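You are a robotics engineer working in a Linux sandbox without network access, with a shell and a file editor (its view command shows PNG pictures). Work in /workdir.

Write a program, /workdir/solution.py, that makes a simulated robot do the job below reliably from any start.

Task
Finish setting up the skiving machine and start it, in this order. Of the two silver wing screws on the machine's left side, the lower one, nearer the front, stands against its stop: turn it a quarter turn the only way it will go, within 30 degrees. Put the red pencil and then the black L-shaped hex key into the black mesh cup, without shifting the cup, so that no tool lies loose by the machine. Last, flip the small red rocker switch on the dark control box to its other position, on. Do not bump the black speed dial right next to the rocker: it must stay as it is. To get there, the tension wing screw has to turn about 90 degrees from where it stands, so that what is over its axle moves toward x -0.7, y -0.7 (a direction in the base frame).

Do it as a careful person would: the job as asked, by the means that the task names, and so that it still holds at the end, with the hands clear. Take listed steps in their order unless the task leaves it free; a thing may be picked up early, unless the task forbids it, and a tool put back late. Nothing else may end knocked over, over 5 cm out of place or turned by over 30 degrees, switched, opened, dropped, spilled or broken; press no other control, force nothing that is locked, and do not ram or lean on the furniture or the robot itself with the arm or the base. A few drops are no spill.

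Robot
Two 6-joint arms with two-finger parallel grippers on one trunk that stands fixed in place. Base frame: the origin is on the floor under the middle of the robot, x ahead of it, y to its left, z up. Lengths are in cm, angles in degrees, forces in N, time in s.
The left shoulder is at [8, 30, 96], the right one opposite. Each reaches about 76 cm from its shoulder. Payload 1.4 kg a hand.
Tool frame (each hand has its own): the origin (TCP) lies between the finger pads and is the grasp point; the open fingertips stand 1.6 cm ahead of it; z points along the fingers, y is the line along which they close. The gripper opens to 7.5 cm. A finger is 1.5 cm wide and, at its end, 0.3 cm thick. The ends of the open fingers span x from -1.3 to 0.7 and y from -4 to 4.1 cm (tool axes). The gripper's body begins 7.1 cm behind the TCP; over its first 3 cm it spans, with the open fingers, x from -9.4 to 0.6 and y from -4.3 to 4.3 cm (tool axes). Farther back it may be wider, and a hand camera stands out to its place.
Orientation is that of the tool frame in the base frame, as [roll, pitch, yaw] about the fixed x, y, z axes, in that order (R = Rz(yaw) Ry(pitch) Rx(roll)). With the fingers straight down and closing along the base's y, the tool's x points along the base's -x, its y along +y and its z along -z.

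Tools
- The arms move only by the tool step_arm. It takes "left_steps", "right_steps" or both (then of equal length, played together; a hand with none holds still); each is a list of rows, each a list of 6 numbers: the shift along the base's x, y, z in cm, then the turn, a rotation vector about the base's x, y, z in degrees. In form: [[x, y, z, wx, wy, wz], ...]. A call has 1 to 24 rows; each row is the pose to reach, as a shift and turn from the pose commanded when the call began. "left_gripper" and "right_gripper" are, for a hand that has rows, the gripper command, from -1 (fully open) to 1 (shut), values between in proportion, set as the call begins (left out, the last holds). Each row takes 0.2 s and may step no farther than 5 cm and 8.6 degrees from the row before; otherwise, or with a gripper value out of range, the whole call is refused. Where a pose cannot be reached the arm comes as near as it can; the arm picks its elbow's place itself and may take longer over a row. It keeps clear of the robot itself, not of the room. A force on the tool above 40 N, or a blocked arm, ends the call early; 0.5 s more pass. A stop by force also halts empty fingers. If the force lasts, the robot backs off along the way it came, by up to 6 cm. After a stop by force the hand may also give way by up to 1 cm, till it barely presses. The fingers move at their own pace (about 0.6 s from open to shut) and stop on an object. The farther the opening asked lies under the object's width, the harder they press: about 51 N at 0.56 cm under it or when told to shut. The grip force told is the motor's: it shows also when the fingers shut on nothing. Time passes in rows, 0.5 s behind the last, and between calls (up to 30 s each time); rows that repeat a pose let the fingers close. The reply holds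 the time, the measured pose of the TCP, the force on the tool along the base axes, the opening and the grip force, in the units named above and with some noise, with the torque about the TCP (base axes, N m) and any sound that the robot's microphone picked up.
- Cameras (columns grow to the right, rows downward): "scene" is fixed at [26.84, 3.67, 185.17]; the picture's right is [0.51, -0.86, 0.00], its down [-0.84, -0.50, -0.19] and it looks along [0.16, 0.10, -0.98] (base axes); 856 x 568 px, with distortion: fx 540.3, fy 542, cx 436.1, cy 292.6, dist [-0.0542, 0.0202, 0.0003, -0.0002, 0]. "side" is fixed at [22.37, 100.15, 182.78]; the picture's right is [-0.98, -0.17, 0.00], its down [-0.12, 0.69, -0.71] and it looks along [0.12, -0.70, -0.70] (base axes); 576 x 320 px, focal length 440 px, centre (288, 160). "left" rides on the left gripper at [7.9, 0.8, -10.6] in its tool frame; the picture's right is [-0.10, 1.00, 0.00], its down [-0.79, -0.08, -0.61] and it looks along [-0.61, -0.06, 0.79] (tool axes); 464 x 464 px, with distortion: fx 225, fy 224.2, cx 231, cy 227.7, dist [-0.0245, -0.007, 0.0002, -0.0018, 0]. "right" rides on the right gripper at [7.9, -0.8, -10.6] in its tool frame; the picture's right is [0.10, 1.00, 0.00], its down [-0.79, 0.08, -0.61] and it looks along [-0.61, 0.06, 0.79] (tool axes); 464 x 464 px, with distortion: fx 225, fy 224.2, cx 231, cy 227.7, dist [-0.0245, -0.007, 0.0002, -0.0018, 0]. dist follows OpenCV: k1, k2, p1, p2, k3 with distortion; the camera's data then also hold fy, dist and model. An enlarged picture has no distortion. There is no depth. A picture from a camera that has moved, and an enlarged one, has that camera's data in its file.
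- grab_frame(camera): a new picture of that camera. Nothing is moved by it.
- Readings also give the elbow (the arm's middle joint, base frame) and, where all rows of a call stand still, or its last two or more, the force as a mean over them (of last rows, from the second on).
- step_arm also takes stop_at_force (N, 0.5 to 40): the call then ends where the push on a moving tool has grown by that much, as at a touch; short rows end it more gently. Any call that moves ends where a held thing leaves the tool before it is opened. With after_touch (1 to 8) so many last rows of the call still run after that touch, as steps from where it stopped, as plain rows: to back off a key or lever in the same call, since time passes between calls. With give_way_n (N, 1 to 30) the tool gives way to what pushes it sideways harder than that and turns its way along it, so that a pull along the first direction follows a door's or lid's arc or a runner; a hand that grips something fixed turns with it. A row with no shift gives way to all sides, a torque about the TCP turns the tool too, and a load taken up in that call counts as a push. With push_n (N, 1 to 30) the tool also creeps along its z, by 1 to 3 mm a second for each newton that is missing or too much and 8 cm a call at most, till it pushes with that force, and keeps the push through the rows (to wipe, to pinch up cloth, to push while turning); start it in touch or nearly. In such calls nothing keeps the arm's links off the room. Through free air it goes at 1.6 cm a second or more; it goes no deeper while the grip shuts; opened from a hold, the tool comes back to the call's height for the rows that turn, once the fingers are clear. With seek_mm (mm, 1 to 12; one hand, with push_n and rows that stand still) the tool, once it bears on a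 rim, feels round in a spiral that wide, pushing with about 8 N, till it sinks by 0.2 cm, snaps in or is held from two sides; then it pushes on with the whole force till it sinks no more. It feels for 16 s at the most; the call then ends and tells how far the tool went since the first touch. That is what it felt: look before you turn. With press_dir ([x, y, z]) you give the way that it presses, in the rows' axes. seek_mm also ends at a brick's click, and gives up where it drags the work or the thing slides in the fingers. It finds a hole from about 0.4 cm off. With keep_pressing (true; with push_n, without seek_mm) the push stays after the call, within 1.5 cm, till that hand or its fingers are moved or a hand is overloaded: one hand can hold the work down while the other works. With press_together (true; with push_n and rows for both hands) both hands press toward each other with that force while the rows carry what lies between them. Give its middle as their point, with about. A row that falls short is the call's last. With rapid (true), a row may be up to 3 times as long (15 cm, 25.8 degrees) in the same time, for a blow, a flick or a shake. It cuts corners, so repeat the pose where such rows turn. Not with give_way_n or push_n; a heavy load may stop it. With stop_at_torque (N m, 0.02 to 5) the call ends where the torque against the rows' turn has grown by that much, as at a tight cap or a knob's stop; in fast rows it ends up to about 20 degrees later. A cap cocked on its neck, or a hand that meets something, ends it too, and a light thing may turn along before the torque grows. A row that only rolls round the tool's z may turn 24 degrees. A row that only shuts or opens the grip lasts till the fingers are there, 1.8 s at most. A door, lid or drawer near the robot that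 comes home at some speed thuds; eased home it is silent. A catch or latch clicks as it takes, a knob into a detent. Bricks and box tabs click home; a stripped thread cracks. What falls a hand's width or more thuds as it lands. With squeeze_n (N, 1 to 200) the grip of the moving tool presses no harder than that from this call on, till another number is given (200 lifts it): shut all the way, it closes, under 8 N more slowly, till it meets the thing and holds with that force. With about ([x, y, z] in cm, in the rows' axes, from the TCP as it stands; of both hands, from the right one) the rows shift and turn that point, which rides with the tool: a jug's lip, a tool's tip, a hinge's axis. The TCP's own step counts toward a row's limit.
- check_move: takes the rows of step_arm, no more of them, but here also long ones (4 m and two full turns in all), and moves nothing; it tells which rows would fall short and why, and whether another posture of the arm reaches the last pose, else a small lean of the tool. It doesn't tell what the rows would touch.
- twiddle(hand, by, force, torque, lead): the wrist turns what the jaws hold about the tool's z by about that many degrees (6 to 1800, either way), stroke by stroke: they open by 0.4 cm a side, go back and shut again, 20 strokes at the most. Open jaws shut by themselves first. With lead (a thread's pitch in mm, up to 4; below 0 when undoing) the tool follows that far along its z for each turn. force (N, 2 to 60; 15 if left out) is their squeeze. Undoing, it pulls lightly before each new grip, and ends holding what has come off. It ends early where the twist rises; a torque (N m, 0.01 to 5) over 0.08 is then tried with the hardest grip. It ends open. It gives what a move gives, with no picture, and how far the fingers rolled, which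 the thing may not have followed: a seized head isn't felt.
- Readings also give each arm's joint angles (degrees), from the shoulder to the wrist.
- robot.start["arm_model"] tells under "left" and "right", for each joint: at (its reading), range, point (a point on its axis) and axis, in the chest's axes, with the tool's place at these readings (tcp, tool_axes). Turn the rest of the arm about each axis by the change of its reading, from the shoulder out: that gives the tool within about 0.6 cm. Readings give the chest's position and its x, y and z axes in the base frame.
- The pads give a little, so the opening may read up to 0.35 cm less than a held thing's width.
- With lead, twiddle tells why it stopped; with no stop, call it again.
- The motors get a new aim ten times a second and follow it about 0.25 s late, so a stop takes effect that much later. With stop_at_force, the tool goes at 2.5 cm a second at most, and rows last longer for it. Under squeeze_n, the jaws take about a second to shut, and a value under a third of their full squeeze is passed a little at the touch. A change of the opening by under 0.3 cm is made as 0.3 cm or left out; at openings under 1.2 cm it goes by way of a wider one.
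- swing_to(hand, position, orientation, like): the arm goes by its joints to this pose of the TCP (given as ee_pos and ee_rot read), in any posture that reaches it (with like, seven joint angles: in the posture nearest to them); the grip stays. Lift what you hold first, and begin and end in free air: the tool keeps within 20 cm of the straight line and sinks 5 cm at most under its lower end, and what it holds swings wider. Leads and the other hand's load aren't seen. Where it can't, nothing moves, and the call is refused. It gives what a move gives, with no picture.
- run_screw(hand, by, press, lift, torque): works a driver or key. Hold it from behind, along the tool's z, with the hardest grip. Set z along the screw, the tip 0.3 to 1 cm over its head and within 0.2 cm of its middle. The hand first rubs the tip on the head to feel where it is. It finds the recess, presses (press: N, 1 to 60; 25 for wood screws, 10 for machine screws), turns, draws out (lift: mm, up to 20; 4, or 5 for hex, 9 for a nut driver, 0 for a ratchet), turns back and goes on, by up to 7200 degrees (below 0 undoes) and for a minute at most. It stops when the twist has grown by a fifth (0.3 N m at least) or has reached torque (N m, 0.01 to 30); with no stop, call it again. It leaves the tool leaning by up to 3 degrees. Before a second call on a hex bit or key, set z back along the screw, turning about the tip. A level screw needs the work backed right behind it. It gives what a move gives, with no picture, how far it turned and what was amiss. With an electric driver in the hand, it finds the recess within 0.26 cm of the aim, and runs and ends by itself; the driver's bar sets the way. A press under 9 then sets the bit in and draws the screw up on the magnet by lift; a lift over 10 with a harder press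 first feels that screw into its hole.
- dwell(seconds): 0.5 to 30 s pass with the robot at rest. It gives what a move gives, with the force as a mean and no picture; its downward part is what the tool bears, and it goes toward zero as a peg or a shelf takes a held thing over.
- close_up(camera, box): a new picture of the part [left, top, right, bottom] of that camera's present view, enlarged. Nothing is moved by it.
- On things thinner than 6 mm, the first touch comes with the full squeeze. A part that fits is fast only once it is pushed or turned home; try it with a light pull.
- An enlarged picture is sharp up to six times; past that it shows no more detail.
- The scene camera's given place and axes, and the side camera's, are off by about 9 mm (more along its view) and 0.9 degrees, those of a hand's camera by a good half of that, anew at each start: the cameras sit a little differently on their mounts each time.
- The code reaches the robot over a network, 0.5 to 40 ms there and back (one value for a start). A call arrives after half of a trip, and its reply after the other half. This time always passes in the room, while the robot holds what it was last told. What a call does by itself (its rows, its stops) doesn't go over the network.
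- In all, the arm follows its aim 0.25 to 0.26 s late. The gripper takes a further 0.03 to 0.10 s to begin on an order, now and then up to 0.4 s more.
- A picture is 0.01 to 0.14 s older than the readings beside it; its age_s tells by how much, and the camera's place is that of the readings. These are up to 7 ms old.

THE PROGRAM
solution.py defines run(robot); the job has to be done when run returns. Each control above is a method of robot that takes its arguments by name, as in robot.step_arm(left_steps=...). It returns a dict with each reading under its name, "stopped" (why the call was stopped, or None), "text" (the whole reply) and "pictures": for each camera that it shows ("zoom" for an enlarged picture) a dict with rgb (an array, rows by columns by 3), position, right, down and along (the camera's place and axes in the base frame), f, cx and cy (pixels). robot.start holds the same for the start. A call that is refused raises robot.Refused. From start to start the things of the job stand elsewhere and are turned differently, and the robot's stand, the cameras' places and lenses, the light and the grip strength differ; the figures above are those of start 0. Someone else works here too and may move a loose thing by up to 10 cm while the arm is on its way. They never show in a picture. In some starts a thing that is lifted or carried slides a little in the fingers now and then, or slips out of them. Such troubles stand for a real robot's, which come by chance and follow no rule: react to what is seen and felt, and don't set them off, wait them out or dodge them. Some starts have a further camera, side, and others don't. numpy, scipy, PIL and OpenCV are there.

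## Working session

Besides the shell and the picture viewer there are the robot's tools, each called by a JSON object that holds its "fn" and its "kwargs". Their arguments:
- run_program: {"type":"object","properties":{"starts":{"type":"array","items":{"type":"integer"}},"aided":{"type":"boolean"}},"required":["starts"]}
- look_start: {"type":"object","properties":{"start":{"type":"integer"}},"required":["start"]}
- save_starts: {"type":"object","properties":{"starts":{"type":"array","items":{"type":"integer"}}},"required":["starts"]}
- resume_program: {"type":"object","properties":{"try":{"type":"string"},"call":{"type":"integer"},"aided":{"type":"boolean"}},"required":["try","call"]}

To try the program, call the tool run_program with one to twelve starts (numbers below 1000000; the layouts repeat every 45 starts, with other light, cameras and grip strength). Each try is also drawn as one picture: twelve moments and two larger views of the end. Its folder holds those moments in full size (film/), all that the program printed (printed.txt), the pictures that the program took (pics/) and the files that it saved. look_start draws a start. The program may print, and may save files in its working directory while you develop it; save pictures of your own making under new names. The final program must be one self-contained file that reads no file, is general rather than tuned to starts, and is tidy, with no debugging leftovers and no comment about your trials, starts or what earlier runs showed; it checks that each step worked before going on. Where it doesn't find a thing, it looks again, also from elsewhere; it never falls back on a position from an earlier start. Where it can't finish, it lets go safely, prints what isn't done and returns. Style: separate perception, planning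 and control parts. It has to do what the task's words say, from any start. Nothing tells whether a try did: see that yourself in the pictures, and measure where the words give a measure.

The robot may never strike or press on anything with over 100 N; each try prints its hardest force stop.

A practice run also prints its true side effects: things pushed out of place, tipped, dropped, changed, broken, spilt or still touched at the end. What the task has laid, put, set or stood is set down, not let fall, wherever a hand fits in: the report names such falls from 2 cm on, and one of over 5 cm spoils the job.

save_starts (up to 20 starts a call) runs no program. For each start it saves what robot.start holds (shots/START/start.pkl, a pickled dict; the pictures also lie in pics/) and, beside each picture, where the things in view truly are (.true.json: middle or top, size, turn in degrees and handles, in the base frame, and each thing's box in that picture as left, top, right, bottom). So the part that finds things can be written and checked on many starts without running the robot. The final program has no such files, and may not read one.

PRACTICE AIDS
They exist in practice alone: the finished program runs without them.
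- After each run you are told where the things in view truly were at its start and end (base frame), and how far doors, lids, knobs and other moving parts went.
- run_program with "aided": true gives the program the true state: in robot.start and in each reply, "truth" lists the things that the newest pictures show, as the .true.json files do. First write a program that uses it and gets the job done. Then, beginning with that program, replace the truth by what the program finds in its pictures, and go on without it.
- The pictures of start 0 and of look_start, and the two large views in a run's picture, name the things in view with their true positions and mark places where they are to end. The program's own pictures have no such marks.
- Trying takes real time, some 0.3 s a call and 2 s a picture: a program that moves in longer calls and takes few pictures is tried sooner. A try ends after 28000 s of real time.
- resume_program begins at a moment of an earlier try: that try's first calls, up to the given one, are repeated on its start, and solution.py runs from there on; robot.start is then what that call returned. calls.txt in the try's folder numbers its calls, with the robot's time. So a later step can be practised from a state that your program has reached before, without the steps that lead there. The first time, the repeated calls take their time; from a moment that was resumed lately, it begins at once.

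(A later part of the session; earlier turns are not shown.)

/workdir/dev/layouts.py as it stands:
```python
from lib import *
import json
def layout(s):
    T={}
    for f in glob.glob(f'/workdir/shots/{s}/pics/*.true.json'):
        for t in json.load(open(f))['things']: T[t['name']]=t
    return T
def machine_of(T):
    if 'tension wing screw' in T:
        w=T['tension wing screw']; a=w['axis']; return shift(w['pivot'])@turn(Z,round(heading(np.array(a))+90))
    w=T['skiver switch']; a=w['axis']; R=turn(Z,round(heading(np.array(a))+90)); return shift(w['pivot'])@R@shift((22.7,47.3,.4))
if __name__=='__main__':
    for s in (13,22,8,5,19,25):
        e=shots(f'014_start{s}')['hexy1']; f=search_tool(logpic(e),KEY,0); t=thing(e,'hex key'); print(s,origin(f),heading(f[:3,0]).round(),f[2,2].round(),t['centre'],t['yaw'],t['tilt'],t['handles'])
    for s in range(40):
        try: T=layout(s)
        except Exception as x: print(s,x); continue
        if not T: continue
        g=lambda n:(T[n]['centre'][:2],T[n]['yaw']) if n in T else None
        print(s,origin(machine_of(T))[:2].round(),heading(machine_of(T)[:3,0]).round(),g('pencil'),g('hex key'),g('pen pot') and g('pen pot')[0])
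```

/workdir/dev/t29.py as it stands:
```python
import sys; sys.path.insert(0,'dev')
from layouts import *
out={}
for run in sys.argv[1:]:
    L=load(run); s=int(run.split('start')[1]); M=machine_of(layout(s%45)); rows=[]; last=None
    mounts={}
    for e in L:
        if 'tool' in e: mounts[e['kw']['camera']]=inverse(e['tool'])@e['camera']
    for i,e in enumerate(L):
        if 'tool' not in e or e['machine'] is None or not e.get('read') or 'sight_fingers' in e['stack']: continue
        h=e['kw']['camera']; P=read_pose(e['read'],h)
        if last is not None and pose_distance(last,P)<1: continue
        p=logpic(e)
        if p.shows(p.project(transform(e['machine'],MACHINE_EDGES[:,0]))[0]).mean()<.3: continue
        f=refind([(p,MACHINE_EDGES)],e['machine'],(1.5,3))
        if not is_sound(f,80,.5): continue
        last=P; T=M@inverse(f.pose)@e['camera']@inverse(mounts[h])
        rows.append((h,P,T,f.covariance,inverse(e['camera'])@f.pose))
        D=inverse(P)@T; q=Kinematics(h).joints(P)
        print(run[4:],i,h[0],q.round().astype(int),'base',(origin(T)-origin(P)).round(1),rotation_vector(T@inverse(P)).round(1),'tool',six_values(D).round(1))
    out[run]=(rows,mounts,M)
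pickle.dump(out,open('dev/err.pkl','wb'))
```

```bash
cd /workdir && sed -i "s/e\['machine'\] is None/e.get('machine') is None/" dev/t29.py && python3 dev/t29.py 019_start0 019_start13 019_start7 019_start19 018_start19 018_start22 018_start6 018_start0 023_start0 023_start19 > v/err.txt; grep -v "^start0\|^start13" v/err.txt | awk '{k=$1 $3 $4 $5 $6; if(!(k in s)){s[k]=1; print}}' | cut -c1-130 | head -70
```

```text
start7 14 l [25 21 55 63 88 -3] base [-0.3  0.3 -0.4] [ 2.5 -0.2  2. ] tool [ 0.6  0.1  0.  -3.   1.   0. ]
start7 18 l [  6  39  59  41  63 -39] base [-0.2  0.  -0.7] [2.  1.  2.1] tool [ 0.6 -0.3  0.4 -1.6  2.5 -0.8]
start7 21 l [  -3   69   42   28   24 -103] base [ 0.3 -0.6 -1.3] [1.7 1.8 2. ] tool [ 0.6 -0.8  1.   1.   2.5 -1.7]
start7 28 l [ -1  66  65 -16  56  89] base [ 0.6 -0.6 -1. ] [0.4 1.6 2.6] tool [-0.   0.6  1.2 -0.9 -2.5 -1.5]
start7 31 l [  0  72  56 -13  58  89] base [ 0.7 -0.3 -1. ] [0.4 1.5 3. ] tool [-0.3  0.6  1.1 -0.9 -2.8 -1.5]
start7 70 l [  -3   71   37   33   26 -102] base [ 0.3 -0.2 -1.3] [1.9 1.8 2.1] tool [ 0.8 -0.8  0.7  1.1  2.7 -1.7]
start7 77 r [-28 -11  88  76  36  50] base [-0.5 -0.  -0.1] [-0.1 -0.1 -1.1] tool [ 0.2 -0.3 -0.3 -0.3 -1.   0.5]
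start7 81 r [11 22 79 39 76 75] base [-0.3  0.   0. ] [-0.6 -0.6 -1.6] tool [ 0.2 -0.2 -0.2 -0.2 -1.6  0.7]
start7 85 r [-17  33  66  61  30  12] base [-0.4  0.3  0.2] [-0.4  0.3 -1.1] tool [ 0.4  0.3 -0.   0.7 -0.9  0.6]
start7 227 r [ 37 -24 136  11  97  17] base [-0.3  0.4 -0. ] [ 0.1 -0.5 -1. ] tool [ 0.2  0.4 -0.1  0.8 -0.7  0.4]
start19 14 l [ 40  30  41  65 103 -20] base [-0.   1.2 -1.2] [3.2 1.6 3.3] tool [ 1.6  0.3  0.5 -2.   4.4 -0.6]
start19 18 l [ 11  50  37  50  63 -27] base [-0.6  0.3 -1.7] [2.2 4.2 3.3] tool [ 1.7 -0.3  0.7 -1.3  4.4 -3.4]
start19 21 l [   2   70   40   27   27 -105] base [ 0.4 -0.3 -2. ] [2.  5.5 2.4] tool [ 1.1 -1.4  1.   2.8  2.2 -5.2]
start19 25 l [  3  67  47  15  31 -74] base [ 0.6  0.1 -2.2] [1.2 5.5 2.8] tool [ 2.  -0.9  0.8  1.2  3.2 -5.3]
start19 35 l [  4  75  55 -25  54  89] base [ 1.5 -0.2 -1.7] [-0.6  5.2  3.2] tool [-1.   1.3  1.6 -3.1 -2.8 -4.5]
start19 46 l [   2   72   30   38   29 -109] base [-0.3  0.1 -2.3] [2.1 5.7 2.6] tool [ 0.8 -2.1  0.6  3.   2.3 -5.4]
start19 53 l [  3  69  64 -29  52  89] base [ 1.5 -0.6 -1.7] [-0.8  5.2  3. ] tool [-0.7  1.3  1.8 -3.1 -2.6 -4.5]
start19 67 l [   2   69   38   29   28 -105] base [ 0.4  0.1 -2.1] [1.9 5.5 2.7] tool [ 1.3 -1.6  0.7  2.7  2.5 -5.3]
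start19 89 l [  3  68  41  18  32 -73] base [1.2 0.1 0.4] [1.2 1.8 2.8] tool [ 0.3  1.2  0.3 -0.6  2.9 -2.1]
start19 93 l [  2  71  36  26  27 -90] base [ 0.2 -0.3 -2.1] [1.7 5.5 2.5] tool [ 1.3 -1.4  1.   2.   2.8 -5.2]
start19 112 l [  3  73  30  29  32 -74] base [-0.3  0.2 -2.3] [1.3 5.5 3.3] tool [ 1.7 -1.6  0.5  0.8  3.4 -5.5]
start19 119 l [  3  71  64 -30  53  89] base [ 1.5 -0.2 -1.9] [-0.8  5.2  3.3] tool [-1.1  1.5  1.7 -3.1 -2.8 -4.6]
start19 134 l [   3   74   28   39   29 -106] base [-0.7  0.2 -2.2] [2.1 5.4 2.6] tool [ 0.6 -2.2  0.5  2.7  2.5 -5.2]
start19 19 l [ 14  40  54  39  68 -37] base [-0.2  0.4 -1.7] [2.1 3.9 3.6] tool [ 1.5 -0.3  0.8 -0.7  4.6 -3.2]
start19 24 l [27 39 51 50 90  0] base [-0.1  0.9 -1.3] [3.2 2.7 3.7] tool [ 1.2  0.7  0.6 -3.6  3.9 -1.8]
start19 31 l [27 43 42 54 90  0] base [-0.2  0.9 -1.3] [3.2 2.7 3.6] tool [ 1.3  0.7  0.6 -3.6  3.9 -1.7]
start19 52 l [27 49 31 59 90  0] base [-0.5  1.1 -1.6] [3.4 2.9 3.7] tool [ 1.7  0.7  0.6 -3.7  4.1 -1.8]
start19 60 r [22 37 50 53 90  0] base [-0.9  0.2 -0.3] [-0.   0.4 -0. ] tool [ 0.8  0.5 -0.2 -0.1  0.4  0.1]
start19 65 r [22 42 40 57 90  0] base [-0.8  0.2 -0.3] [-0.1  0.4 -0.1] tool [ 0.7  0.5 -0.2 -0.   0.4  0.1]
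```

```bash
cd /workdir && wc -l src/*.py && cat mk.sh && cat src/a_geometry.py src/b0_models.py
```

```text
  212 src/a_geometry.py
  105 src/b0_models.py
  461 src/b_perception.py
  323 src/c_planning.py
  153 src/d_control.py
  538 src/e_job.py
 1792 total
#!/bin/sh
# mk.sh PARTS...: library + harness + dev parts -> solution.py
cd /workdir; cat src/*.py dev/harness.py $(for p in "$@"; do echo dev/$p.py; done) > solution.py; python3 -m py_compile solution.py
"""Finishes setting up the skiving machine and starts it.

The left hand turns the tension wing screw, the pencil and the hex key are put
into the mesh cup, and the rocker is pressed to ON. Everything is found with
the hand cameras, and looked at again from close by before it is touched.

Lengths are in cm and angles in degrees. A pose is a 4 x 4 matrix, and most
functions also take stacks of poses.
"""
import itertools
from collections import namedtuple
from contextlib import suppress
from functools import cached_property, partial

import cv2
import numpy as np
from scipy.optimize import least_squares
from scipy.spatial.transform import Rotation


class Failure(Exception):
    """A step of the job cannot be completed."""


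class Setback(Failure):
    """An attempt has gone wrong, and another may be made."""


# =============================================================================
# Geometry and kinematics
# =============================================================================

X, Y, Z = np.eye(3)
RANDOM = np.random.default_rng(0)


def shift(offset):
    offset = np.asarray(offset, float)
    pose = np.tile(np.eye(4), offset.shape[:-1] + (1, 1))
    pose[..., :3, 3] = offset
    return pose


def turn(axis, angle=1.0):
    """The rotation by the rotation vector axis * angle."""
    vector = np.asarray(axis, float) * np.asarray(angle, float)[..., None]
    pose = shift(np.zeros_like(vector))
    matrices = Rotation.from_rotvec(vector.reshape(-1, 3), degrees=True).as_matrix()
    pose[..., :3, :3] = matrices.reshape(vector.shape[:-1] + (3, 3))
    return pose


def rotation_vector(pose):
    return Rotation.from_matrix(pose[..., :3, :3]).as_rotvec(degrees=True)


def disturbance(values):
    """The pose for six values: a shift and a rotation vector."""
    return shift(values[..., :3]) @ turn(values[..., 3:])


def scatter(count, spreads):
    """Random disturbances, of about those six sizes and many of them smaller."""
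    return disturbance(RANDOM.normal(size=(count, 6)) * spreads * RANDOM.uniform(0.3, 1.3, (count, 1)))


def six_values(pose):
    return np.concatenate([origin(pose), rotation_vector(pose)], axis=-1)


def inverse(pose):
    return np.linalg.inv(pose)


def origin(pose):
    return pose[..., :3, 3]


def transform(pose, points):
    """Points given in the frame of a pose (or of each of a stack), in the parent frame."""
    points = np.asarray(points, float)
    if points.ndim == 1:
        return pose[..., :3, :3] @ points + origin(pose)
    return points @ np.swapaxes(pose[..., :3, :3], -1, -2) + pose[..., None, :3, 3]


def length(vectors):
    return np.linalg.norm(vectors, axis=-1)


def unit(vectors):
    return vectors / np.maximum(length(vectors), 1e-9)[..., None]


def heading(vector):
    return np.degrees(np.arctan2(vector[..., 1], vector[..., 0]))


def wrapped(angle, period=360):
    return (angle + period / 2) % period - period / 2


def combinations(*values):
    """One array per argument; together they run through all combinations."""
    return [grid.ravel() for grid in np.meshgrid(*values, indexing="ij")]


def attitude(azimuth, dip, roll):
    """The fingers point along azimuth, dip below level; at roll 0 the camera hangs underneath."""
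    return turn(Z, azimuth) @ turn(Y, 90 + np.asarray(dip)) @ turn(Z, roll)


def upright(pose, height=0.0):
    """The pose set level, with the point at that height over its origin kept in place."""
    return shift(transform(pose, height * Z) - height * Z) @ turn(Z, heading(pose[:3, 0]))


def between(start, end, fractions):
    """Poses on the straight way from start to end."""
    fractions = np.asarray(fractions, float)
    poses = turn(rotation_vector(end @ inverse(start)), fractions) @ start
    poses[..., :3, 3] = origin(start) + fractions[..., None] * (origin(end) - origin(start))
    return poses


def pose_distance(a, b):
    """The greater of the shift between poses and their turn, with 2 degrees counted as 1 cm."""
    return np.maximum(length(origin(a) - origin(b)), length(rotation_vector(b @ inverse(a))) / 2)


class Kinematics:
    """One arm: base yaw, shoulder, elbow, wrist pitch, wrist yaw and wrist roll."""

    SHOULDER_OFFSET, UPPER_ARM, FOREARM, FOREARM_BEND, WRIST = 2.0, 26.4, 25.22, 13.76, 7.4
    TOOL = np.array([4.4, 0.0, 16.63])
    LOWEST = np.array([-148, -88, 22, -88, 2, -118])
    HIGHEST = np.array([173, 118, 175, 88, 178, 118])
    STIFFNESS = np.array([8000, 8000, 8000, 1000, 1000, 1000])  # N cm per radian

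    def __init__(self, hand):
        self.side = 1 if hand == "left" else -1
        self.base = np.array([6.0, 30.0 * self.side, 96.0])
        self.camera = np.array([7.9, 0.8 * self.side, -10.6])
        self.offsets = np.zeros(6)  # true joint angles less those that the motors read

    def links(self, joints):
        """The poses of the upper arm, the forearm, the wrist and the tool."""
        yaw, shoulder, elbow, pitch, sideways, roll = np.moveaxis(np.asarray(joints, float), -1, 0)
        upper = (shift(self.base) @ turn(Z, -self.side * yaw)
                 @ shift(self.SHOULDER_OFFSET * X) @ turn(Y, shoulder))
        fore = upper @ shift(self.UPPER_ARM * Z) @ turn(Y, elbow)
        wrist = fore @ shift(transform(turn(Y, -self.FOREARM_BEND), self.FOREARM * Z)) @ turn(Y, pitch)
        tool = (wrist @ shift(self.WRIST * Z) @ turn(X, -self.side * (sideways - 90))
                @ turn(Z, -self.side * roll) @ shift(self.TOOL))
        return upper, fore, wrist, tool

    def tool(self, joints):
        return self.links(joints)[-1]

    def joints(self, poses):
        """The joint angles for tool poses; a pose out of reach gives an elbow below its limit."""
        centre = transform(poses, -self.TOOL) - self.base
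        yaw = heading(centre)
        local = turn(Z, -yaw) @ poses
        sideways = np.degrees(np.arcsin(np.clip(local[..., 1, 2], -1, 1)))
        total = np.arctan2(local[..., 0, 2], local[..., 2, 2]) % (2 * np.pi)
        roll = heading((turn(X, sideways) @ turn(Y, -np.degrees(total)) @ local)[..., 0])
        out = length(centre[..., :2]) - self.SHOULDER_OFFSET - self.WRIST * np.sin(total)
        up = centre[..., 2] - self.WRIST * np.cos(total)
        first, second = self.UPPER_ARM, self.FOREARM
        bend = np.arccos(np.clip((out**2 + up**2 - first**2 - second**2) / (2 * first * second), -1, 1))
        lean = np.arctan2(out, up) - np.arctan2(second * np.sin(bend), first + second * np.cos(bend))
        shoulder, elbow = np.degrees(lean), np.degrees(bend) + self.FOREARM_BEND
        pitch = wrapped(np.degrees(total) - shoulder - elbow)
        return np.stack([-self.side * yaw, shoulder, elbow, pitch,
                         90 + self.side * sideways, -self.side * roll], axis=-1)

    def slack(self, joints):
        """How far the joint nearest to a limit is from it."""
        lowest, highest = self.LOWEST + np.maximum(self.offsets, 0), self.HIGHEST + np.minimum(self.offsets, 0)
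        return np.minimum(joints - lowest, highest - joints).min(axis=-1)

    def lead(self, joints, point, force):
        """How far the soft joints must be commanded ahead for a point of the hand to push with a force."""
        nudge = 0.01
        moves = transform(self.tool(joints + nudge * np.eye(6)), point) - transform(self.tool(joints), point)
        return np.degrees(moves @ force / np.radians(nudge) / self.STIFFNESS)

    def offset(self, poses, offsets):
        """Where tool poses come to lie when the joints are changed by offsets."""
        return self.tool(self.joints(poses) + offsets)

    def hand_balls(self, opening):
        """Balls (x, y, z, radius) that cover the gripper and its camera, in the tool frame."""
        finger = [(0.35, 0.15, 1.3, 0.35), (-0.3, 0.15, 1.3, 0.35), (0.2, 0.25, 0.2, 0.5), (-1.3, 0.25, 0.2, 0.5)]
        finger += [(x, 0.35, -1.4, 0.7) for x in (0.0, -1.4, -2.8)]
        finger += [(x, 0.7, -3.3, 1.0) for x in (-0.2, -2.3, -4.4)]
        finger += [(x, 1.1, -5.8, 1.45) for x in (-0.5, -3.1, -5.7, -8.3)]
        balls = [(x, side * (opening / 2 + y), z, r) for x, y, z, r in finger for side in (1, -1)]
        balls += [(x, y, -7.8, 1.2) for x in (-0.2, -3.0, -5.8, -8.6) for y in (-3.5, 0.0, 3.5)]
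        balls += [(-4.4, 0.0, z, 3.2) for z in (-10.6, -13.6, -16.6)] + [(-8.2, 0.0, -9.6, 1.8)]
        balls += [(x, 0.1 * x * self.side, -12.1, r) for x, r in ((0.5, 1.0), (3.0, 1.0), (5.5, 1.0), (8.9, 1.9))]
        return np.array(balls)

    def balls(self, joints, hand_balls):
        """The centres and radii of balls that cover the forearm, the wrist and the hand."""
        _, fore, wrist, tool = self.links(joints)
        on_fore = np.array([(-6.0, 0.0, z, 4.0) for z in (3, 8, 13, 18, 22)])
        on_wrist = np.array([(0, 0, 0, 4.0), (-4, 0, 3, 3.5), (-4, 0, 7.4, 3.7), (-7.5, 0, 7.4, 3.7)])
        parts = ((fore, on_fore), (wrist, on_wrist), (tool, hand_balls))
        centres = np.concatenate([transform(pose, part[:, :3]) for pose, part in parts], axis=-2)
        return centres, np.concatenate([part[:, 3] for _, part in parts])


# =============================================================================
# The shapes of the things
# =============================================================================

BENCH = 78.0

# The machine's frame has its origin on the tension screw's axle, x toward the back and y to the left.
# Each of its edges is given by two ends (in 0.1 mm); seen from the first, the brighter side is on the right.
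MACHINE_EDGES = np.array("""
-1203  -192  221 -1434  -171   27    -795  -183  542  -671  -184  546    -204  -185 -480   -29  -183 -481
  -42  -204  329   -41  -165   38       7  -158 -536  -199  -171 -531      38  -179  186    32  -217  410
-1604  -443 -459 -1624  -222 -516   -1154  -168 -489  -924  -336 -484    -941  -344 -469 -1090  -253 -473
 -932  -329 -524  -769  -381 -521    -909  -274  507 -1031  -280  397    -885  -320  545  -751  -321  554
 -836  -348   26  -833  -350 -265    -836  -334  193  -835  -334   56    -834  -349 -223  -829  -354 -451
 -727  -363 -528  -903  -323 -533    -712  -393 -481  -435  -380 -485    -495  -385 -476  -320  -313 -479
 -384  -378 -464  -579  -411 -464    -370  -362 -492  -229  -196 -479    -241  -181 -527  -430  -363 -542
  -47  -267  236   -48  -238  -61     -43  -291  514   -45  -211  378     -43  -473  625   -45  -274  509
   27  -197 -477   136  -278 -474      31  -254  484    26  -394  603     123  -266 -473   208  -431 -468
-1426  -456 -487 -1618  -394 -478    -989  -496 -315  -982  -491   81    -651  -437 -341  -654  -434  188
 -640  -487  489   -65  -487  479    -582  -410 -466  -766  -404 -465    -502  -498  696  -369  -503  657
 -236  -485  639  -769  -491  616      12  -485  726   -72  -485  643     127  -456  104   135  -505 -113
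  129  -521 -235   135  -551 -442     167  -455  263   167  -456  118     194  -485  545   406  -488  586
  221  -487  730     9  -488  723     250  -490  309   591  -489  312     268  -486  738   754  -484  740
  476  -478  342   278  -511  359     585  -591 -432   815  -590 -428     827  -601 -520   535  -597 -525
-1487  -530 -499 -1462  -953 -511     -96  -788 -458  -331  -790 -460     -92  -475  668   -77  -794  664
   18  -792  738    15  -497  736     128  -641  -45   130  -644 -360     177  -788 -455    12  -784 -455
  740  -495  758   744  -817  757    -929  -870 2039  -454  -975 2107    -502  -838  833    50  -838  833
 -497 -1022 2098  -953  -911 2029     -26  -840  830   462  -847  824   -1416 -1812 -490 -1425  -464 -492
 -680 -1108 1268  -501 -1112  880    -674 -1095 1915  -655 -1098 1449    -430 -1264 2331  -295 -1040 2334
 -705 -1216 1608  -703 -1386 1619    -705 -1445 1548  -708 -1141 1547    -704 -1363 1780  -703 -1229 1777
 -703 -1218 1678  -703 -1411 1682    -666 -1357 1283  -653 -1098 1279    -593 -1472 2242  -597 -1109 2242
-1568 -1442 -526 -1551 -1662 -552   -1455 -1268 -511 -1447 -1873 -513   -1266 -1705  131 -1268 -1206  130
-1211 -1155  142 -1204 -1730  142    -695 -1468 1846  -699 -1463 1545    -655 -1519 1449  -666 -1516 1865
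 -352 -1521 2266  -663 -1501 2221    -324 -1534 2337  -434 -1293 2330    -266 -1723  724  -284 -1278  738
 -233 -1578 2330  -452 -1355 2335   -1245 -1727  169 -1065 -1728  562   -1188 -1726  390  -906 -1729  686
-1005 -1728  629  -406 -1728  828    -666 -1725  739  -221 -1731  735   -1538 -2013  -53 -1542 -1827 -133
-1450 -1866  -72 -1458 -2045  -40     302 -1965 1450   332 -2012 1076   -1584 -2566  -66 -1568 -2405 -154
-1456 -2716 -504 -1456 -3118 -497   -1284 -2964   27 -1280 -2972 -272     872 -2381  753   871 -3649  764
-1416 -3836 -475 -1413 -2770 -484   -1291 -3374 -101 -1277 -3170 -100   -1281 -2979 -266 -1280 -3652 -263
-1273 -3661   18 -1277 -2938   19   -1463 -3449 -494 -1462 -3861 -491   -1276 -3663 -268 -1285 -3660   30
-1241 -3790  280 -1280 -3790 -261    -934 -3783  697 -1208 -3789  393     819 -3778  774  -772 -3782  757
""".split(), float).reshape(-1, 2, 3) / 100
AXLE_HEIGHT = 5.3
MACHINE_MIDDLE = np.array([-4.0, -14.0, 5.0])
COLLAR, COLLAR_WIDTH = np.array([0.0, -0.26, 0.0]), 1.9
WING_SIDE = np.array([[(0.21, 0.55, 0.45), (0.21, 0.9, 0.85)], [(0.21, 0.9, 0.85), (0.21, 0.95, 1.2)]])
WING_EDGES = np.vstack([WING_SIDE[:, ::way] * (x, 1, z) for way, x, z in itertools.product((1, -1), repeat=3)])


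def closed(corners):
    """The edges of a polygon."""
    return np.stack([corners, np.roll(corners, -1, axis=0)], axis=1)


def circle(radius, height, count=24):
    return transform(turn(Z, np.arange(count) * 360 / count), (radius, 0, height))


def rectangle(x0, x1, y0, y1, z):
    return np.array([(x0, y0, z), (x1, y0, z), (x1, y1, z), (x0, y1, z)], float)


# The frames of the cup and of the control box lie on the bench: under the cup's middle, and under
# the rocker's pivot with x toward ON.
CUP_HEIGHT, CUP_RADIUS, CUP_BORE, CUP_FLOOR = 9.8, 4.0, 3.7, 0.3
CUP_RIM = np.vstack([circle(CUP_RADIUS, 9.68), circle(CUP_RADIUS - 0.03, CUP_HEIGHT)])
CUP_BASE = np.vstack([circle(CUP_RADIUS, 0.0), circle(CUP_RADIUS, 0.9)])
CUP_WALL = np.vstack([circle(3.85, 1.0), circle(3.85, 9.0)])
CUP_BODY = np.vstack([circle(CUP_RADIUS, CUP_HEIGHT), circle(CUP_RADIUS, 9.05), circle(3.95, 0.0)])
CUP_MOUTH = closed(circle(CUP_BORE, 9.47)[::-1])
CUP_RINGS = np.vstack([closed(circle(CUP_RADIUS, 9.7)), closed(circle(CUP_RADIUS, 0.4)), CUP_MOUTH])

BOX_CORNERS = np.vstack([rectangle(-3.62, 4.8, -8.87, 3.1, z) for z in (0.2, 4.25)]
                        + [rectangle(-3.4, 4.6, -8.65, 2.9, 4.55)])
DIAL = np.array([-0.1, -5.1, 6.5])
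ROCKER_PIVOT = np.array([0.0, 0.0, 4.9])
ROCKER_FACE = rectangle(-1.9, 1.9, -1.05, 1.05, 0.55)[::-1]
ROCKER_BODY = np.vstack([ROCKER_FACE, ROCKER_FACE - 0.65 * Z])
OFF, ON = -9, 9


def rocked(points, tilt):
    """Points of the rocker, in the frame of the box."""
    return transform(shift(ROCKER_PIVOT) @ turn(Y, tilt), points)


# A tool's frame is in the middle of its shaft, with x along it. Its body runs along the axes; it shows
# as a thin stroke of its colour along the strokes, and not along the gaps. A hold is a place (x, y) and
# the way that the hand's camera faces; the cup holds leave a long end free on the camera's side.
Tool = namedtuple("Tool", "name radius colour axes strokes gaps cup_holds other_holds")
PENCIL = Tool("pencil", 0.38, "redness",
              axes=np.array([[(-8.6, 0, 0), (8.6, 0, 0)]]),
              strokes=np.array([[(-6.4, 0, 0), (0, 0, 0)], [(0, 0, 0), (6.4, 0, 0)]]),
              gaps=np.array([[(-10.5, 0, 0), (-8.9, 0, 0)], [(8.9, 0, 0), (10.5, 0, 0)]]),
              cup_holds=[(-3.0, 0, 0), (3.0, 0, 180)],
              other_holds=list(itertools.product((0, -3, 3, -6, 6), [0], (0, 180))))
KEY = Tool("hex key", 0.24, "darkness",
           axes=np.array([[(-4.65, 0, 0), (4.6, 0, 0)], [(4.6, 0, 0), (4.6, 3.35, 0)]]),
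           strokes=np.array([[(-4.5, 0, 0), (-0.4, 0, 0)], [(-0.4, 0, 0), (3.9, 0, 0)], [(4.6, 0.7, 0), (4.6, 3.1, 0)]]),
           gaps=np.array([[(-6.2, 0, 0), (-5.0, 0, 0)], [(5.3, 0, 0), (6.5, 0, 0)],
                          [(4.6, 3.7, 0), (4.6, 4.9, 0)], [(4.6, -1.9, 0), (4.6, -0.7, 0)]]),
           cup_holds=[(-3.5, 0, 0)],
           other_holds=[*itertools.product((0, 2.2, -3.5), [0], (0, 180)), (4.6, 2.4, 90), (4.6, 2.4, -90)])
```

```bash
cd /workdir && cat src/c_planning.py
```

```text
# =============================================================================
# Planning
# =============================================================================

# A block is a box grown by its rounding; with a ring, it is swept round its z axis at that radius.
Block = namedtuple("Block", "pose half rounding ring", defaults=(0.0, 0.0))


def box(frame, x0, x1, y0, y1, z0, z1):
    low, high = np.array([x0, y0, z0]), np.array([x1, y1, z1])
    return Block(frame @ shift((low + high) / 2), (high - low) / 2)


def rod(frame, start, end, radius):
    start, end = np.asarray(start, float), np.asarray(end, float)
    way = end - start
    dip = -np.degrees(np.arctan2(way[2], length(way[:2])))
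    return Block(frame @ shift((start + end) / 2) @ attitude(heading(way), dip, 0), length(way) / 2 * Z, radius)


def tube(frame, inner, outer, height):
    return Block(frame @ shift(height / 2 * Z), np.array([outer - inner, 0, height]) / 2, ring=(inner + outer) / 2)


def clearance_of(centres, radii, blocks):
    """The least gap between each set of balls and the blocks."""
    least = np.full(centres.shape[:-2], np.inf)
    for pose, half, rounding, ring in blocks:
        local = transform(inverse(pose), centres)
        if ring:
            local[..., 0], local[..., 1] = length(local[..., :2]) - ring, 0
        beyond = np.maximum(np.abs(local) - half, 0)
        distances = np.sqrt(np.einsum("...i,...i", beyond, beyond))
        least = np.minimum(least, (distances - radii).min(axis=-1) - rounding)
    return least


BASE = np.eye(4)
CROSSBAR = box(BASE, -12, 16.5, -48, 48, 60, 85.5)
SURROUNDINGS = [box(BASE, -100, 150, -150, 150, 60, BENCH), CROSSBAR, box(BASE, -9, 5, -5, 5, 60, 200),
                rod(BASE, (6, 30, 85), (6, 30, 97), 6), rod(BASE, (6, -30, 85), (6, -30, 97), 6)]


def arm_blocks(kinematics, joints):
    corners = [origin(link) for link in kinematics.links(joints)]
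    return [rod(BASE, start, end, radius) for start, end, radius in zip(corners, corners[1:], (6, 9, 11))]


def machine_blocks(machine):
    """The machine, and the space around it that the hands keep out of."""
    body = [(-12.7, 24, -46, -4.7, -5.3, 5.2), (-9, 24, -46, -4.7, 0, 7.7), (-14.3, -4, -18, -4.1, 3.7, 6),
            (-17.5, -12, -32, -7, -5.3, 2.2), (-8.8, -6, -4.7, -1.7, 3.9, 6), (-0.5, 0.8, -4.7, -1.8, -0.9, 6.7),
            (4.5, 7.5, -4.7, -1.5, 1.7, 5.7), (-16, 3, -5, 0, -5.3, -4.3), (-7.5, 12, -24, -10, 4, 25),
            (-14, -3, -11, -6.5, 18, 23)]
    rods = [((-8.3, -2.5, 4.8), (-14.3, -2.7, 0), 0.8), ((-14.8, -2.7, -0.3), (-15.2, -2.7, -0.5), 1.4),
            ((-12.5, -2.7, -3.2), (-14.8, -2.7, -3.2), 1.3)]
    around = [(1.5, 10, 10, 52, -5.3, -2.6), (10, 22, 10, 36, -5.3, 9), (6, 22, 38, 54, -5.3, 23),
              (-20, 22, 54, 90, -5.3, 27), (22, 60, -100, 100, -5.3, 120), (-32, 22, -100, -60, -5.3, 14)]
    return [box(machine, *sides) for sides in body + around] + [rod(machine, *ends) for ends in rods]


def control_box_blocks(pose):
    """The box, and its dial with room to spare."""
    (x0, y0, _), (x1, y1, top) = BOX_CORNERS.min(axis=0), BOX_CORNERS.max(axis=0)
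    return [box(pose, x0, x1, y0, y1, 0, top), tube(pose @ shift(DIAL * (1, 1, 0)), 0, 3.0, DIAL[2] + 1.5)]


def tool_blocks(tool, pose):
    return [rod(pose, *ends, tool.radius) for ends in tool.axes]


def tool_balls(tool, pose):
    """Balls (x, y, z, radius) along a tool, in the frame that its pose is given in."""
    ends = transform(pose, tool.axes)
    centres = np.vstack([np.linspace(a, b, int(length(b - a) / 0.7) + 2) for a, b in ends])
    return np.column_stack([centres, np.full(len(centres), tool.radius)])


class Space:
    """Where one arm, with its hand and what that holds, is clear of a set of blocks."""

    def __init__(self, kinematics, hand_balls, blocks):
        self.kinematics, self.hand_balls, self.blocks = kinematics, hand_balls, blocks

    def clearance(self, joints):
        """The robot keeps off its crossbar by what the motors read, so that is allowed for as well."""
        true, as_read = (self.kinematics.balls(each, self.hand_balls) for each in (joints, joints - self.kinematics.offsets))
        return np.minimum(clearance_of(*true, self.blocks), clearance_of(*as_read, [CROSSBAR]))

    def rate(self, poses):
        """The joint angles, the joint slack and the clearance of each of a stack of tool poses."""
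        joints = self.kinematics.joints(poses)
        slack = self.kinematics.slack(joints)
        clearance = np.full(slack.shape, -np.inf)
        clearance[slack > 0] = self.clearance(joints[slack > 0])
        return joints, slack, clearance

    def route(self, start, goal, margin):
        """Joint waypoints from start to goal; near its ends the way may be as tight as they are."""
        ends = np.array([start, goal])
        room_at_ends = self.clearance(ends) - 0.2

        def is_free(joints):
            eased = room_at_ends + 0.08 * np.maximum(np.abs(joints[:, None] - ends).max(axis=-1) - 3, 0)
            return self.clearance(joints) >= np.minimum(margin, eased.min(axis=1))

        def connects(a, b):
            return is_free(np.linspace(a, b, int(np.abs(a - b).max() / 2) + 2)).all()

        if connects(start, goal):
            return [goal]
        stops = start + RANDOM.random((900, 1)) * (goal - start)
        stops += RANDOM.normal(size=(900, 6)) * RANDOM.uniform(5, 40, (900, 1))
        stops = stops[self.kinematics.slack(stops) > 10]
        stops = stops[is_free(stops)]
        from_start, to_goal = [], []
        for stop in stops[np.argsort(length(stops - start) + length(stops - goal))][:250]:
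            first, second = connects(start, stop), connects(stop, goal)
            if first and second:
                return [stop, goal]
            from_start += [stop] * bool(first)
            to_goal += [stop] * bool(second)
        for a, b in itertools.product(from_start[:15], to_goal[:15]):
            if connects(a, b):
                return [a, b, goal]
        return None


def plan_view(space, now, target, azimuth, dip, distance, margin, leeway=25):
    """Joint angles from which the hand camera sees target, from near the wished direction."""
    count = 4000
    off = RANDOM.normal(size=(count, 3)) * RANDOM.random((count, 1))
    dips = dip + leeway * off[:, 1]
    sight = (turn(Z, azimuth) @ turn(Y, 90 + dips) @ turn(X, leeway * off[:, 0])
             @ turn(Z, RANDOM.uniform(-180, 180, count)))
    camera = target - sight[:, :3, 2] * distance * np.exp(0.2 * off[:, 2:])
    poses = shift(camera) @ sight @ turn(Y, 15) @ shift(-space.kinematics.camera)
    joints, slack, clearance = space.rate(poses)
    cost = length(off) + length(joints - now) / 500 + np.maximum(16 - slack, 0) / 30
    cost[(slack < 9) | (clearance < margin)] = np.inf
    return joints[np.argmin(cost)] if np.isfinite(cost.min()) else None


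class Stroke(namedtuple("Stroke", "azimuth low high")):
    """The way that the fingers point at the screw, and the tilts between which they can turn it."""

    @property
    def middle(self):
        return (self.low + self.high) / 2


def pinch_pose(machine, azimuth, tilt, back=0.0):
    """The fingertips astride the screw's collar, turned by tilt about its axle; back draws them off."""
    return (machine @ shift(COLLAR) @ turn(Y, tilt) @ attitude(azimuth, 0, -90)
            @ shift((-0.1, 0, -1.1 - back)))


def plan_stroke(space, machine):
    """The widest turn about the screw's axle that the hand can make, or None.

    The hand goes close to the machine, and the arm is stretched out, only as far as need be.
    """
    tilts = np.arange(5, 66)
    for margin, bend, least in ((1.1, 11, 30), (0.75, 11, 12), (0.5, 9, 9), (0.3, 8, 7), (0.3, 5, 7), (0.25, 1, 4)):
        strokes = []
        for azimuth in range(-42, -21):
            _, slack, clearance = space.rate(pinch_pose(machine, azimuth, tilts))
            usable = np.concatenate([[0], (slack > bend) & (clearance > margin), [0]])
            bounds = np.flatnonzero(np.diff(usable)).reshape(-1, 2)
            strokes += [Stroke(azimuth, tilts[first], tilts[last - 1]) for first, last in bounds]
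        widest = max(strokes, key=lambda stroke: stroke.high - stroke.low, default=None)
        if widest and widest.high - widest.low >= least:
            return widest
    return None


def share_out(angle, stroke):
    """The first and last tilts of equal strokes that together turn the screw's top by angle toward the front."""
    lost = 1.0
    count = int(np.ceil(abs(angle) / (stroke.high - stroke.low - lost)))
    tilts = (stroke.high, stroke.high - abs(angle) / count - lost)
    return [tilts if angle > 0 else tilts[::-1]] * count


FINGERTIP = np.array([0.0, 0.0, 1.5])

# A grip is a hold (x, y, facing) and three angles of the hand: its tilt toward the camera's side,
# its skew to the tool, which the closing fingers take out, and its lean about the tool.
Insertion = namedtuple("Insertion", "pose rise cost")


def grips_for(holds, tilts, skews=(0, -14, 14, -28, 28), leans=(0, -10, 10)):
    index, *angles = combinations(np.arange(len(holds)), tilts, skews, leans)
    return np.column_stack([np.array(holds, float)[index], *angles])


def grasp_poses(tool, lying, grips, skewed=True):
    """The hand's poses with the fingertips on the bench, astride a lying tool."""
    x, y, facing, tilt, skew, lean = np.moveaxis(grips, -1, 0)
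    spot = origin(lying @ shift(np.stack([x, y, 0 * x], axis=-1))) - tool.radius * Z
    level = shift(spot) @ turn(Z, heading(lying[..., :3, 0]) + facing + skew * skewed)
    return level @ turn(X, lean) @ turn(Y, -tilt) @ turn(X, 180) @ shift(-FINGERTIP)


def held_pose(tool, lying, grip):
    """Where a tool lies in the hand once the fingers have closed on it."""
    return inverse(grasp_poses(tool, lying, grip, skewed=False)) @ lying


def grasp_costs(space, tool, lying, grips):
    """How awkward it is to come down on a lying tool with each of the grips; infinite where it cannot be done."""
    poses = grasp_poses(tool, lying, grips)
    _, slack, clearance = space.rate(np.array([shift(height * Z) @ poses for height in (1.4, 3.2, 6, 10)]))
    costs = (np.maximum(1 - slack.min(axis=0) / 15, 0) ** 2 + np.maximum(2.5 - clearance[1:].min(axis=0), 0) ** 2
             + (grips[..., 4] / 25) ** 2 + (grips[..., 5] / 9) ** 2)
    return np.where((slack.min(axis=0) > 2) & (clearance.min(axis=0) > 0.6), costs, np.inf)


def plan_insertion(space, cup, contents, load, wished_lean):
    """The pose from which a held tool is let go in the cup, having come straight down by rise; or None.

    The load is the tool's balls in the hand's frame. The wished lean is a level
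    vector, as long as the tool's top should lean that way in degrees.
    """
    far_end = load[np.argmax(length(load[:, :3] - FINGERTIP)), :3] - FINGERTIP
    tilt = np.degrees(np.arctan2(far_end[2], far_end[0]))
    outward = heading(origin(cup) - space.kinematics.base)
    means, spreads = np.array([outward, *wished_lean[:2], 0, 0, 0.9]), np.array([45, 12, 12, 1.2, 1.2, 0.6])

    def rate(values):
        azimuth, lean, aside, gap = values[:, 0], values[:, 1:3] @ (Y, -X), values[:, 3:5], values[:, 5]
        poses = turn(lean) @ attitude(azimuth, tilt, 0)
        centres = transform(poses, load[:, :3])
        lowest = centres[..., 2].min(axis=1)
        within = (centres[..., 2:] < lowest[:, None, None] + CUP_HEIGHT).astype(float)
        middle = (centres * within).sum(axis=1) / within.sum(axis=1)
        poses[:, :3, 3] = origin(cup) + np.column_stack([aside - middle[:, :2], CUP_FLOOR + load[0, 3] + gap - lowest])
        rise = CUP_HEIGHT + 2.0 - gap
        way = shift(np.multiply.outer(np.outer((0, 0.15, 0.4, 1), rise), Z)) @ poses
        _, slack, hand_room = space.rate(way)
        lowered = shift(np.outer(np.arange(8), Z))[:, None] @ poses
        wall_room, contents_room = (clearance_of(transform(lowered, load[:, :3]), load[:, 3], blocks).min(axis=0)
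                                    for blocks in ([tube(cup, CUP_BORE, CUP_RADIUS, CUP_HEIGHT)], contents))
        slack, hand_room = slack.min(axis=0), hand_room.min(axis=0)
        cost = (np.maximum(1.8 - wall_room, 0) ** 2 + np.maximum(2.0 - hand_room, 0) ** 2
                + 0.5 * np.maximum(1.2 - contents_room, 0) ** 2 + np.maximum(1 - slack / 15, 0) ** 2
                + 0.4 * (gap - 0.5) ** 2 + (length(values[:, 1:3] - wished_lean[:2]) / 20) ** 2)
        outside = length(aside) > CUP_BORE - 1
        cost[(slack < 2) | (np.minimum(wall_room, hand_room) < 0.4) | (gap < 0.3) | (gap > 3) | outside] = np.inf
        return poses, rise, cost

    values = means + spreads * RANDOM.normal(size=(400, 6))
    for scale in (0.4, 0.2):
        leaders = values[np.argsort(rate(values)[2])[:10]]
        values = np.repeat(leaders, 15, axis=0) + scale * spreads * RANDOM.normal(size=(150, 6))
    poses, rises, costs = rate(values)
    best = np.argmin(costs)
    return Insertion(poses[best], rises[best], costs[best]) if np.isfinite(costs[best]) else None


Handling = namedtuple("Handling", "hand grip lay cost")


def plan_handling(spaces, tool, lying, insertion_cost, places):
    """How to get a lying tool into the cup; the cost is infinite if there is no way.

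    Gives the hand, its grip and, where it is better to turn the tool round on the
    bench first, the one of the places to lay it at. insertion_cost(hand, held)
    rates the way into the cup.
    """
    options, handy = [], []
    for (hand, space), tilt in itertools.product(spaces.items(), (30, 20, 10, 0, -10)):
        grips = grips_for(tool.cup_holds, [tilt])
        into_cup = insertion_cost(hand, held_pose(tool, lying, grips[0]))
        costs = grasp_costs(space, tool, lying, grips) + into_cup + ((tilt - 20) / 40) ** 2
        options.append(Handling(hand, grips[np.argmin(costs)], None, costs.min()))
        handy.append((into_cup, hand, grips[0]))
    direct = min(options, key=lambda option: option.cost)
    handy = sorted(handy, key=lambda entry: entry[0])[:4]
    detour = 2.0
    if direct.cost < handy[0][0] + detour or not len(places):
        return direct
    afterwards = np.min([grasp_costs(spaces[hand], tool, places, grip) + cost for cost, hand, grip in handy], axis=0)
    afterwards = np.minimum(afterwards, 10 + handy[0][0]) + detour + length(origin(places) - origin(lying)) / 30
    grips = grips_for(tool.other_holds, (0, 20, -10, 10, -20, -30))
    for hand, space in spaces.items():
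        costs = grasp_costs(space, tool, lying, grips) + (grips[:, 3] / 40) ** 2
        for index in np.argsort(costs)[:6]:
            totals = costs[index] + afterwards + grasp_costs(space, tool, places, grips[index] * (1, 1, 1, 1, 0, 1))
            options.append(Handling(hand, grips[index], places[np.argmin(totals)], totals.min()))
    return min(options, key=lambda option: option.cost)


def free_places(machine, tool, lying, blocks):
    """Poses for a tool on the open front part of the bench, well away from the blocks."""
    spots = transform(machine, RANDOM.uniform((-48, -50, -AXLE_HEIGHT), (-33, 0, -AXLE_HEIGHT), (300, 3)))
    places = shift(spots + tool.radius * Z) @ turn(Z, RANDOM.uniform(0, 360, 300)) @ shift(-origin(lying)) @ lying
    balls = tool_balls(tool, np.eye(4))
    return places[clearance_of(transform(places, balls[:, :3]), balls[:, 3], blocks) > 4]


Press = namedtuple("Press", "pose cost")
TIP_CORNERS = np.array([(x, y, z) for x, z in ((0.55, 1.6), (-0.7, 1.35)) for y in (-0.25, 0.25)])


def plan_press(space, point):
    """The pose in which the shut fingers' lowest corner rests on a point, having come straight down; or None."""
    outward = heading(point - space.kinematics.base)
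    azimuth, dip, roll = RANDOM.uniform((outward - 80, 15, -180), (outward + 80, 90, 180), (6000, 3)).T
    poses = attitude(azimuth, dip, roll)
    corners = transform(poses, TIP_CORNERS)
    weights = np.exp(-corners[..., 2:] / 0.05 + corners[..., 2:].min(axis=1, keepdims=True) / 0.05)
    poses[:, :3, 3] = point - (corners * weights).sum(axis=1) / weights.sum(axis=1)
    _, slack, clearance = space.rate(np.array([shift(height * Z) @ poses for height in (0, 3, 7)]))
    pressed_slack = space.kinematics.slack(space.kinematics.joints(shift(-4 * Z) @ poses))
    slack = np.minimum(slack.min(axis=0), pressed_slack)
    costs = (np.maximum(1 - slack / 15, 0) ** 2 * 3 + np.maximum(1.0 - clearance[0], 0) * 3
             + np.maximum(3.5 - clearance[1:].min(axis=0), 0) ** 2 / 4 + ((75 - dip) / 45) ** 2)
    costs[(slack < 1.5) | (clearance.min(axis=0) < 0.3)] = np.inf
    best = np.argmin(costs)
    return Press(poses[best], costs[best]) if np.isfinite(costs[best]) else None
```

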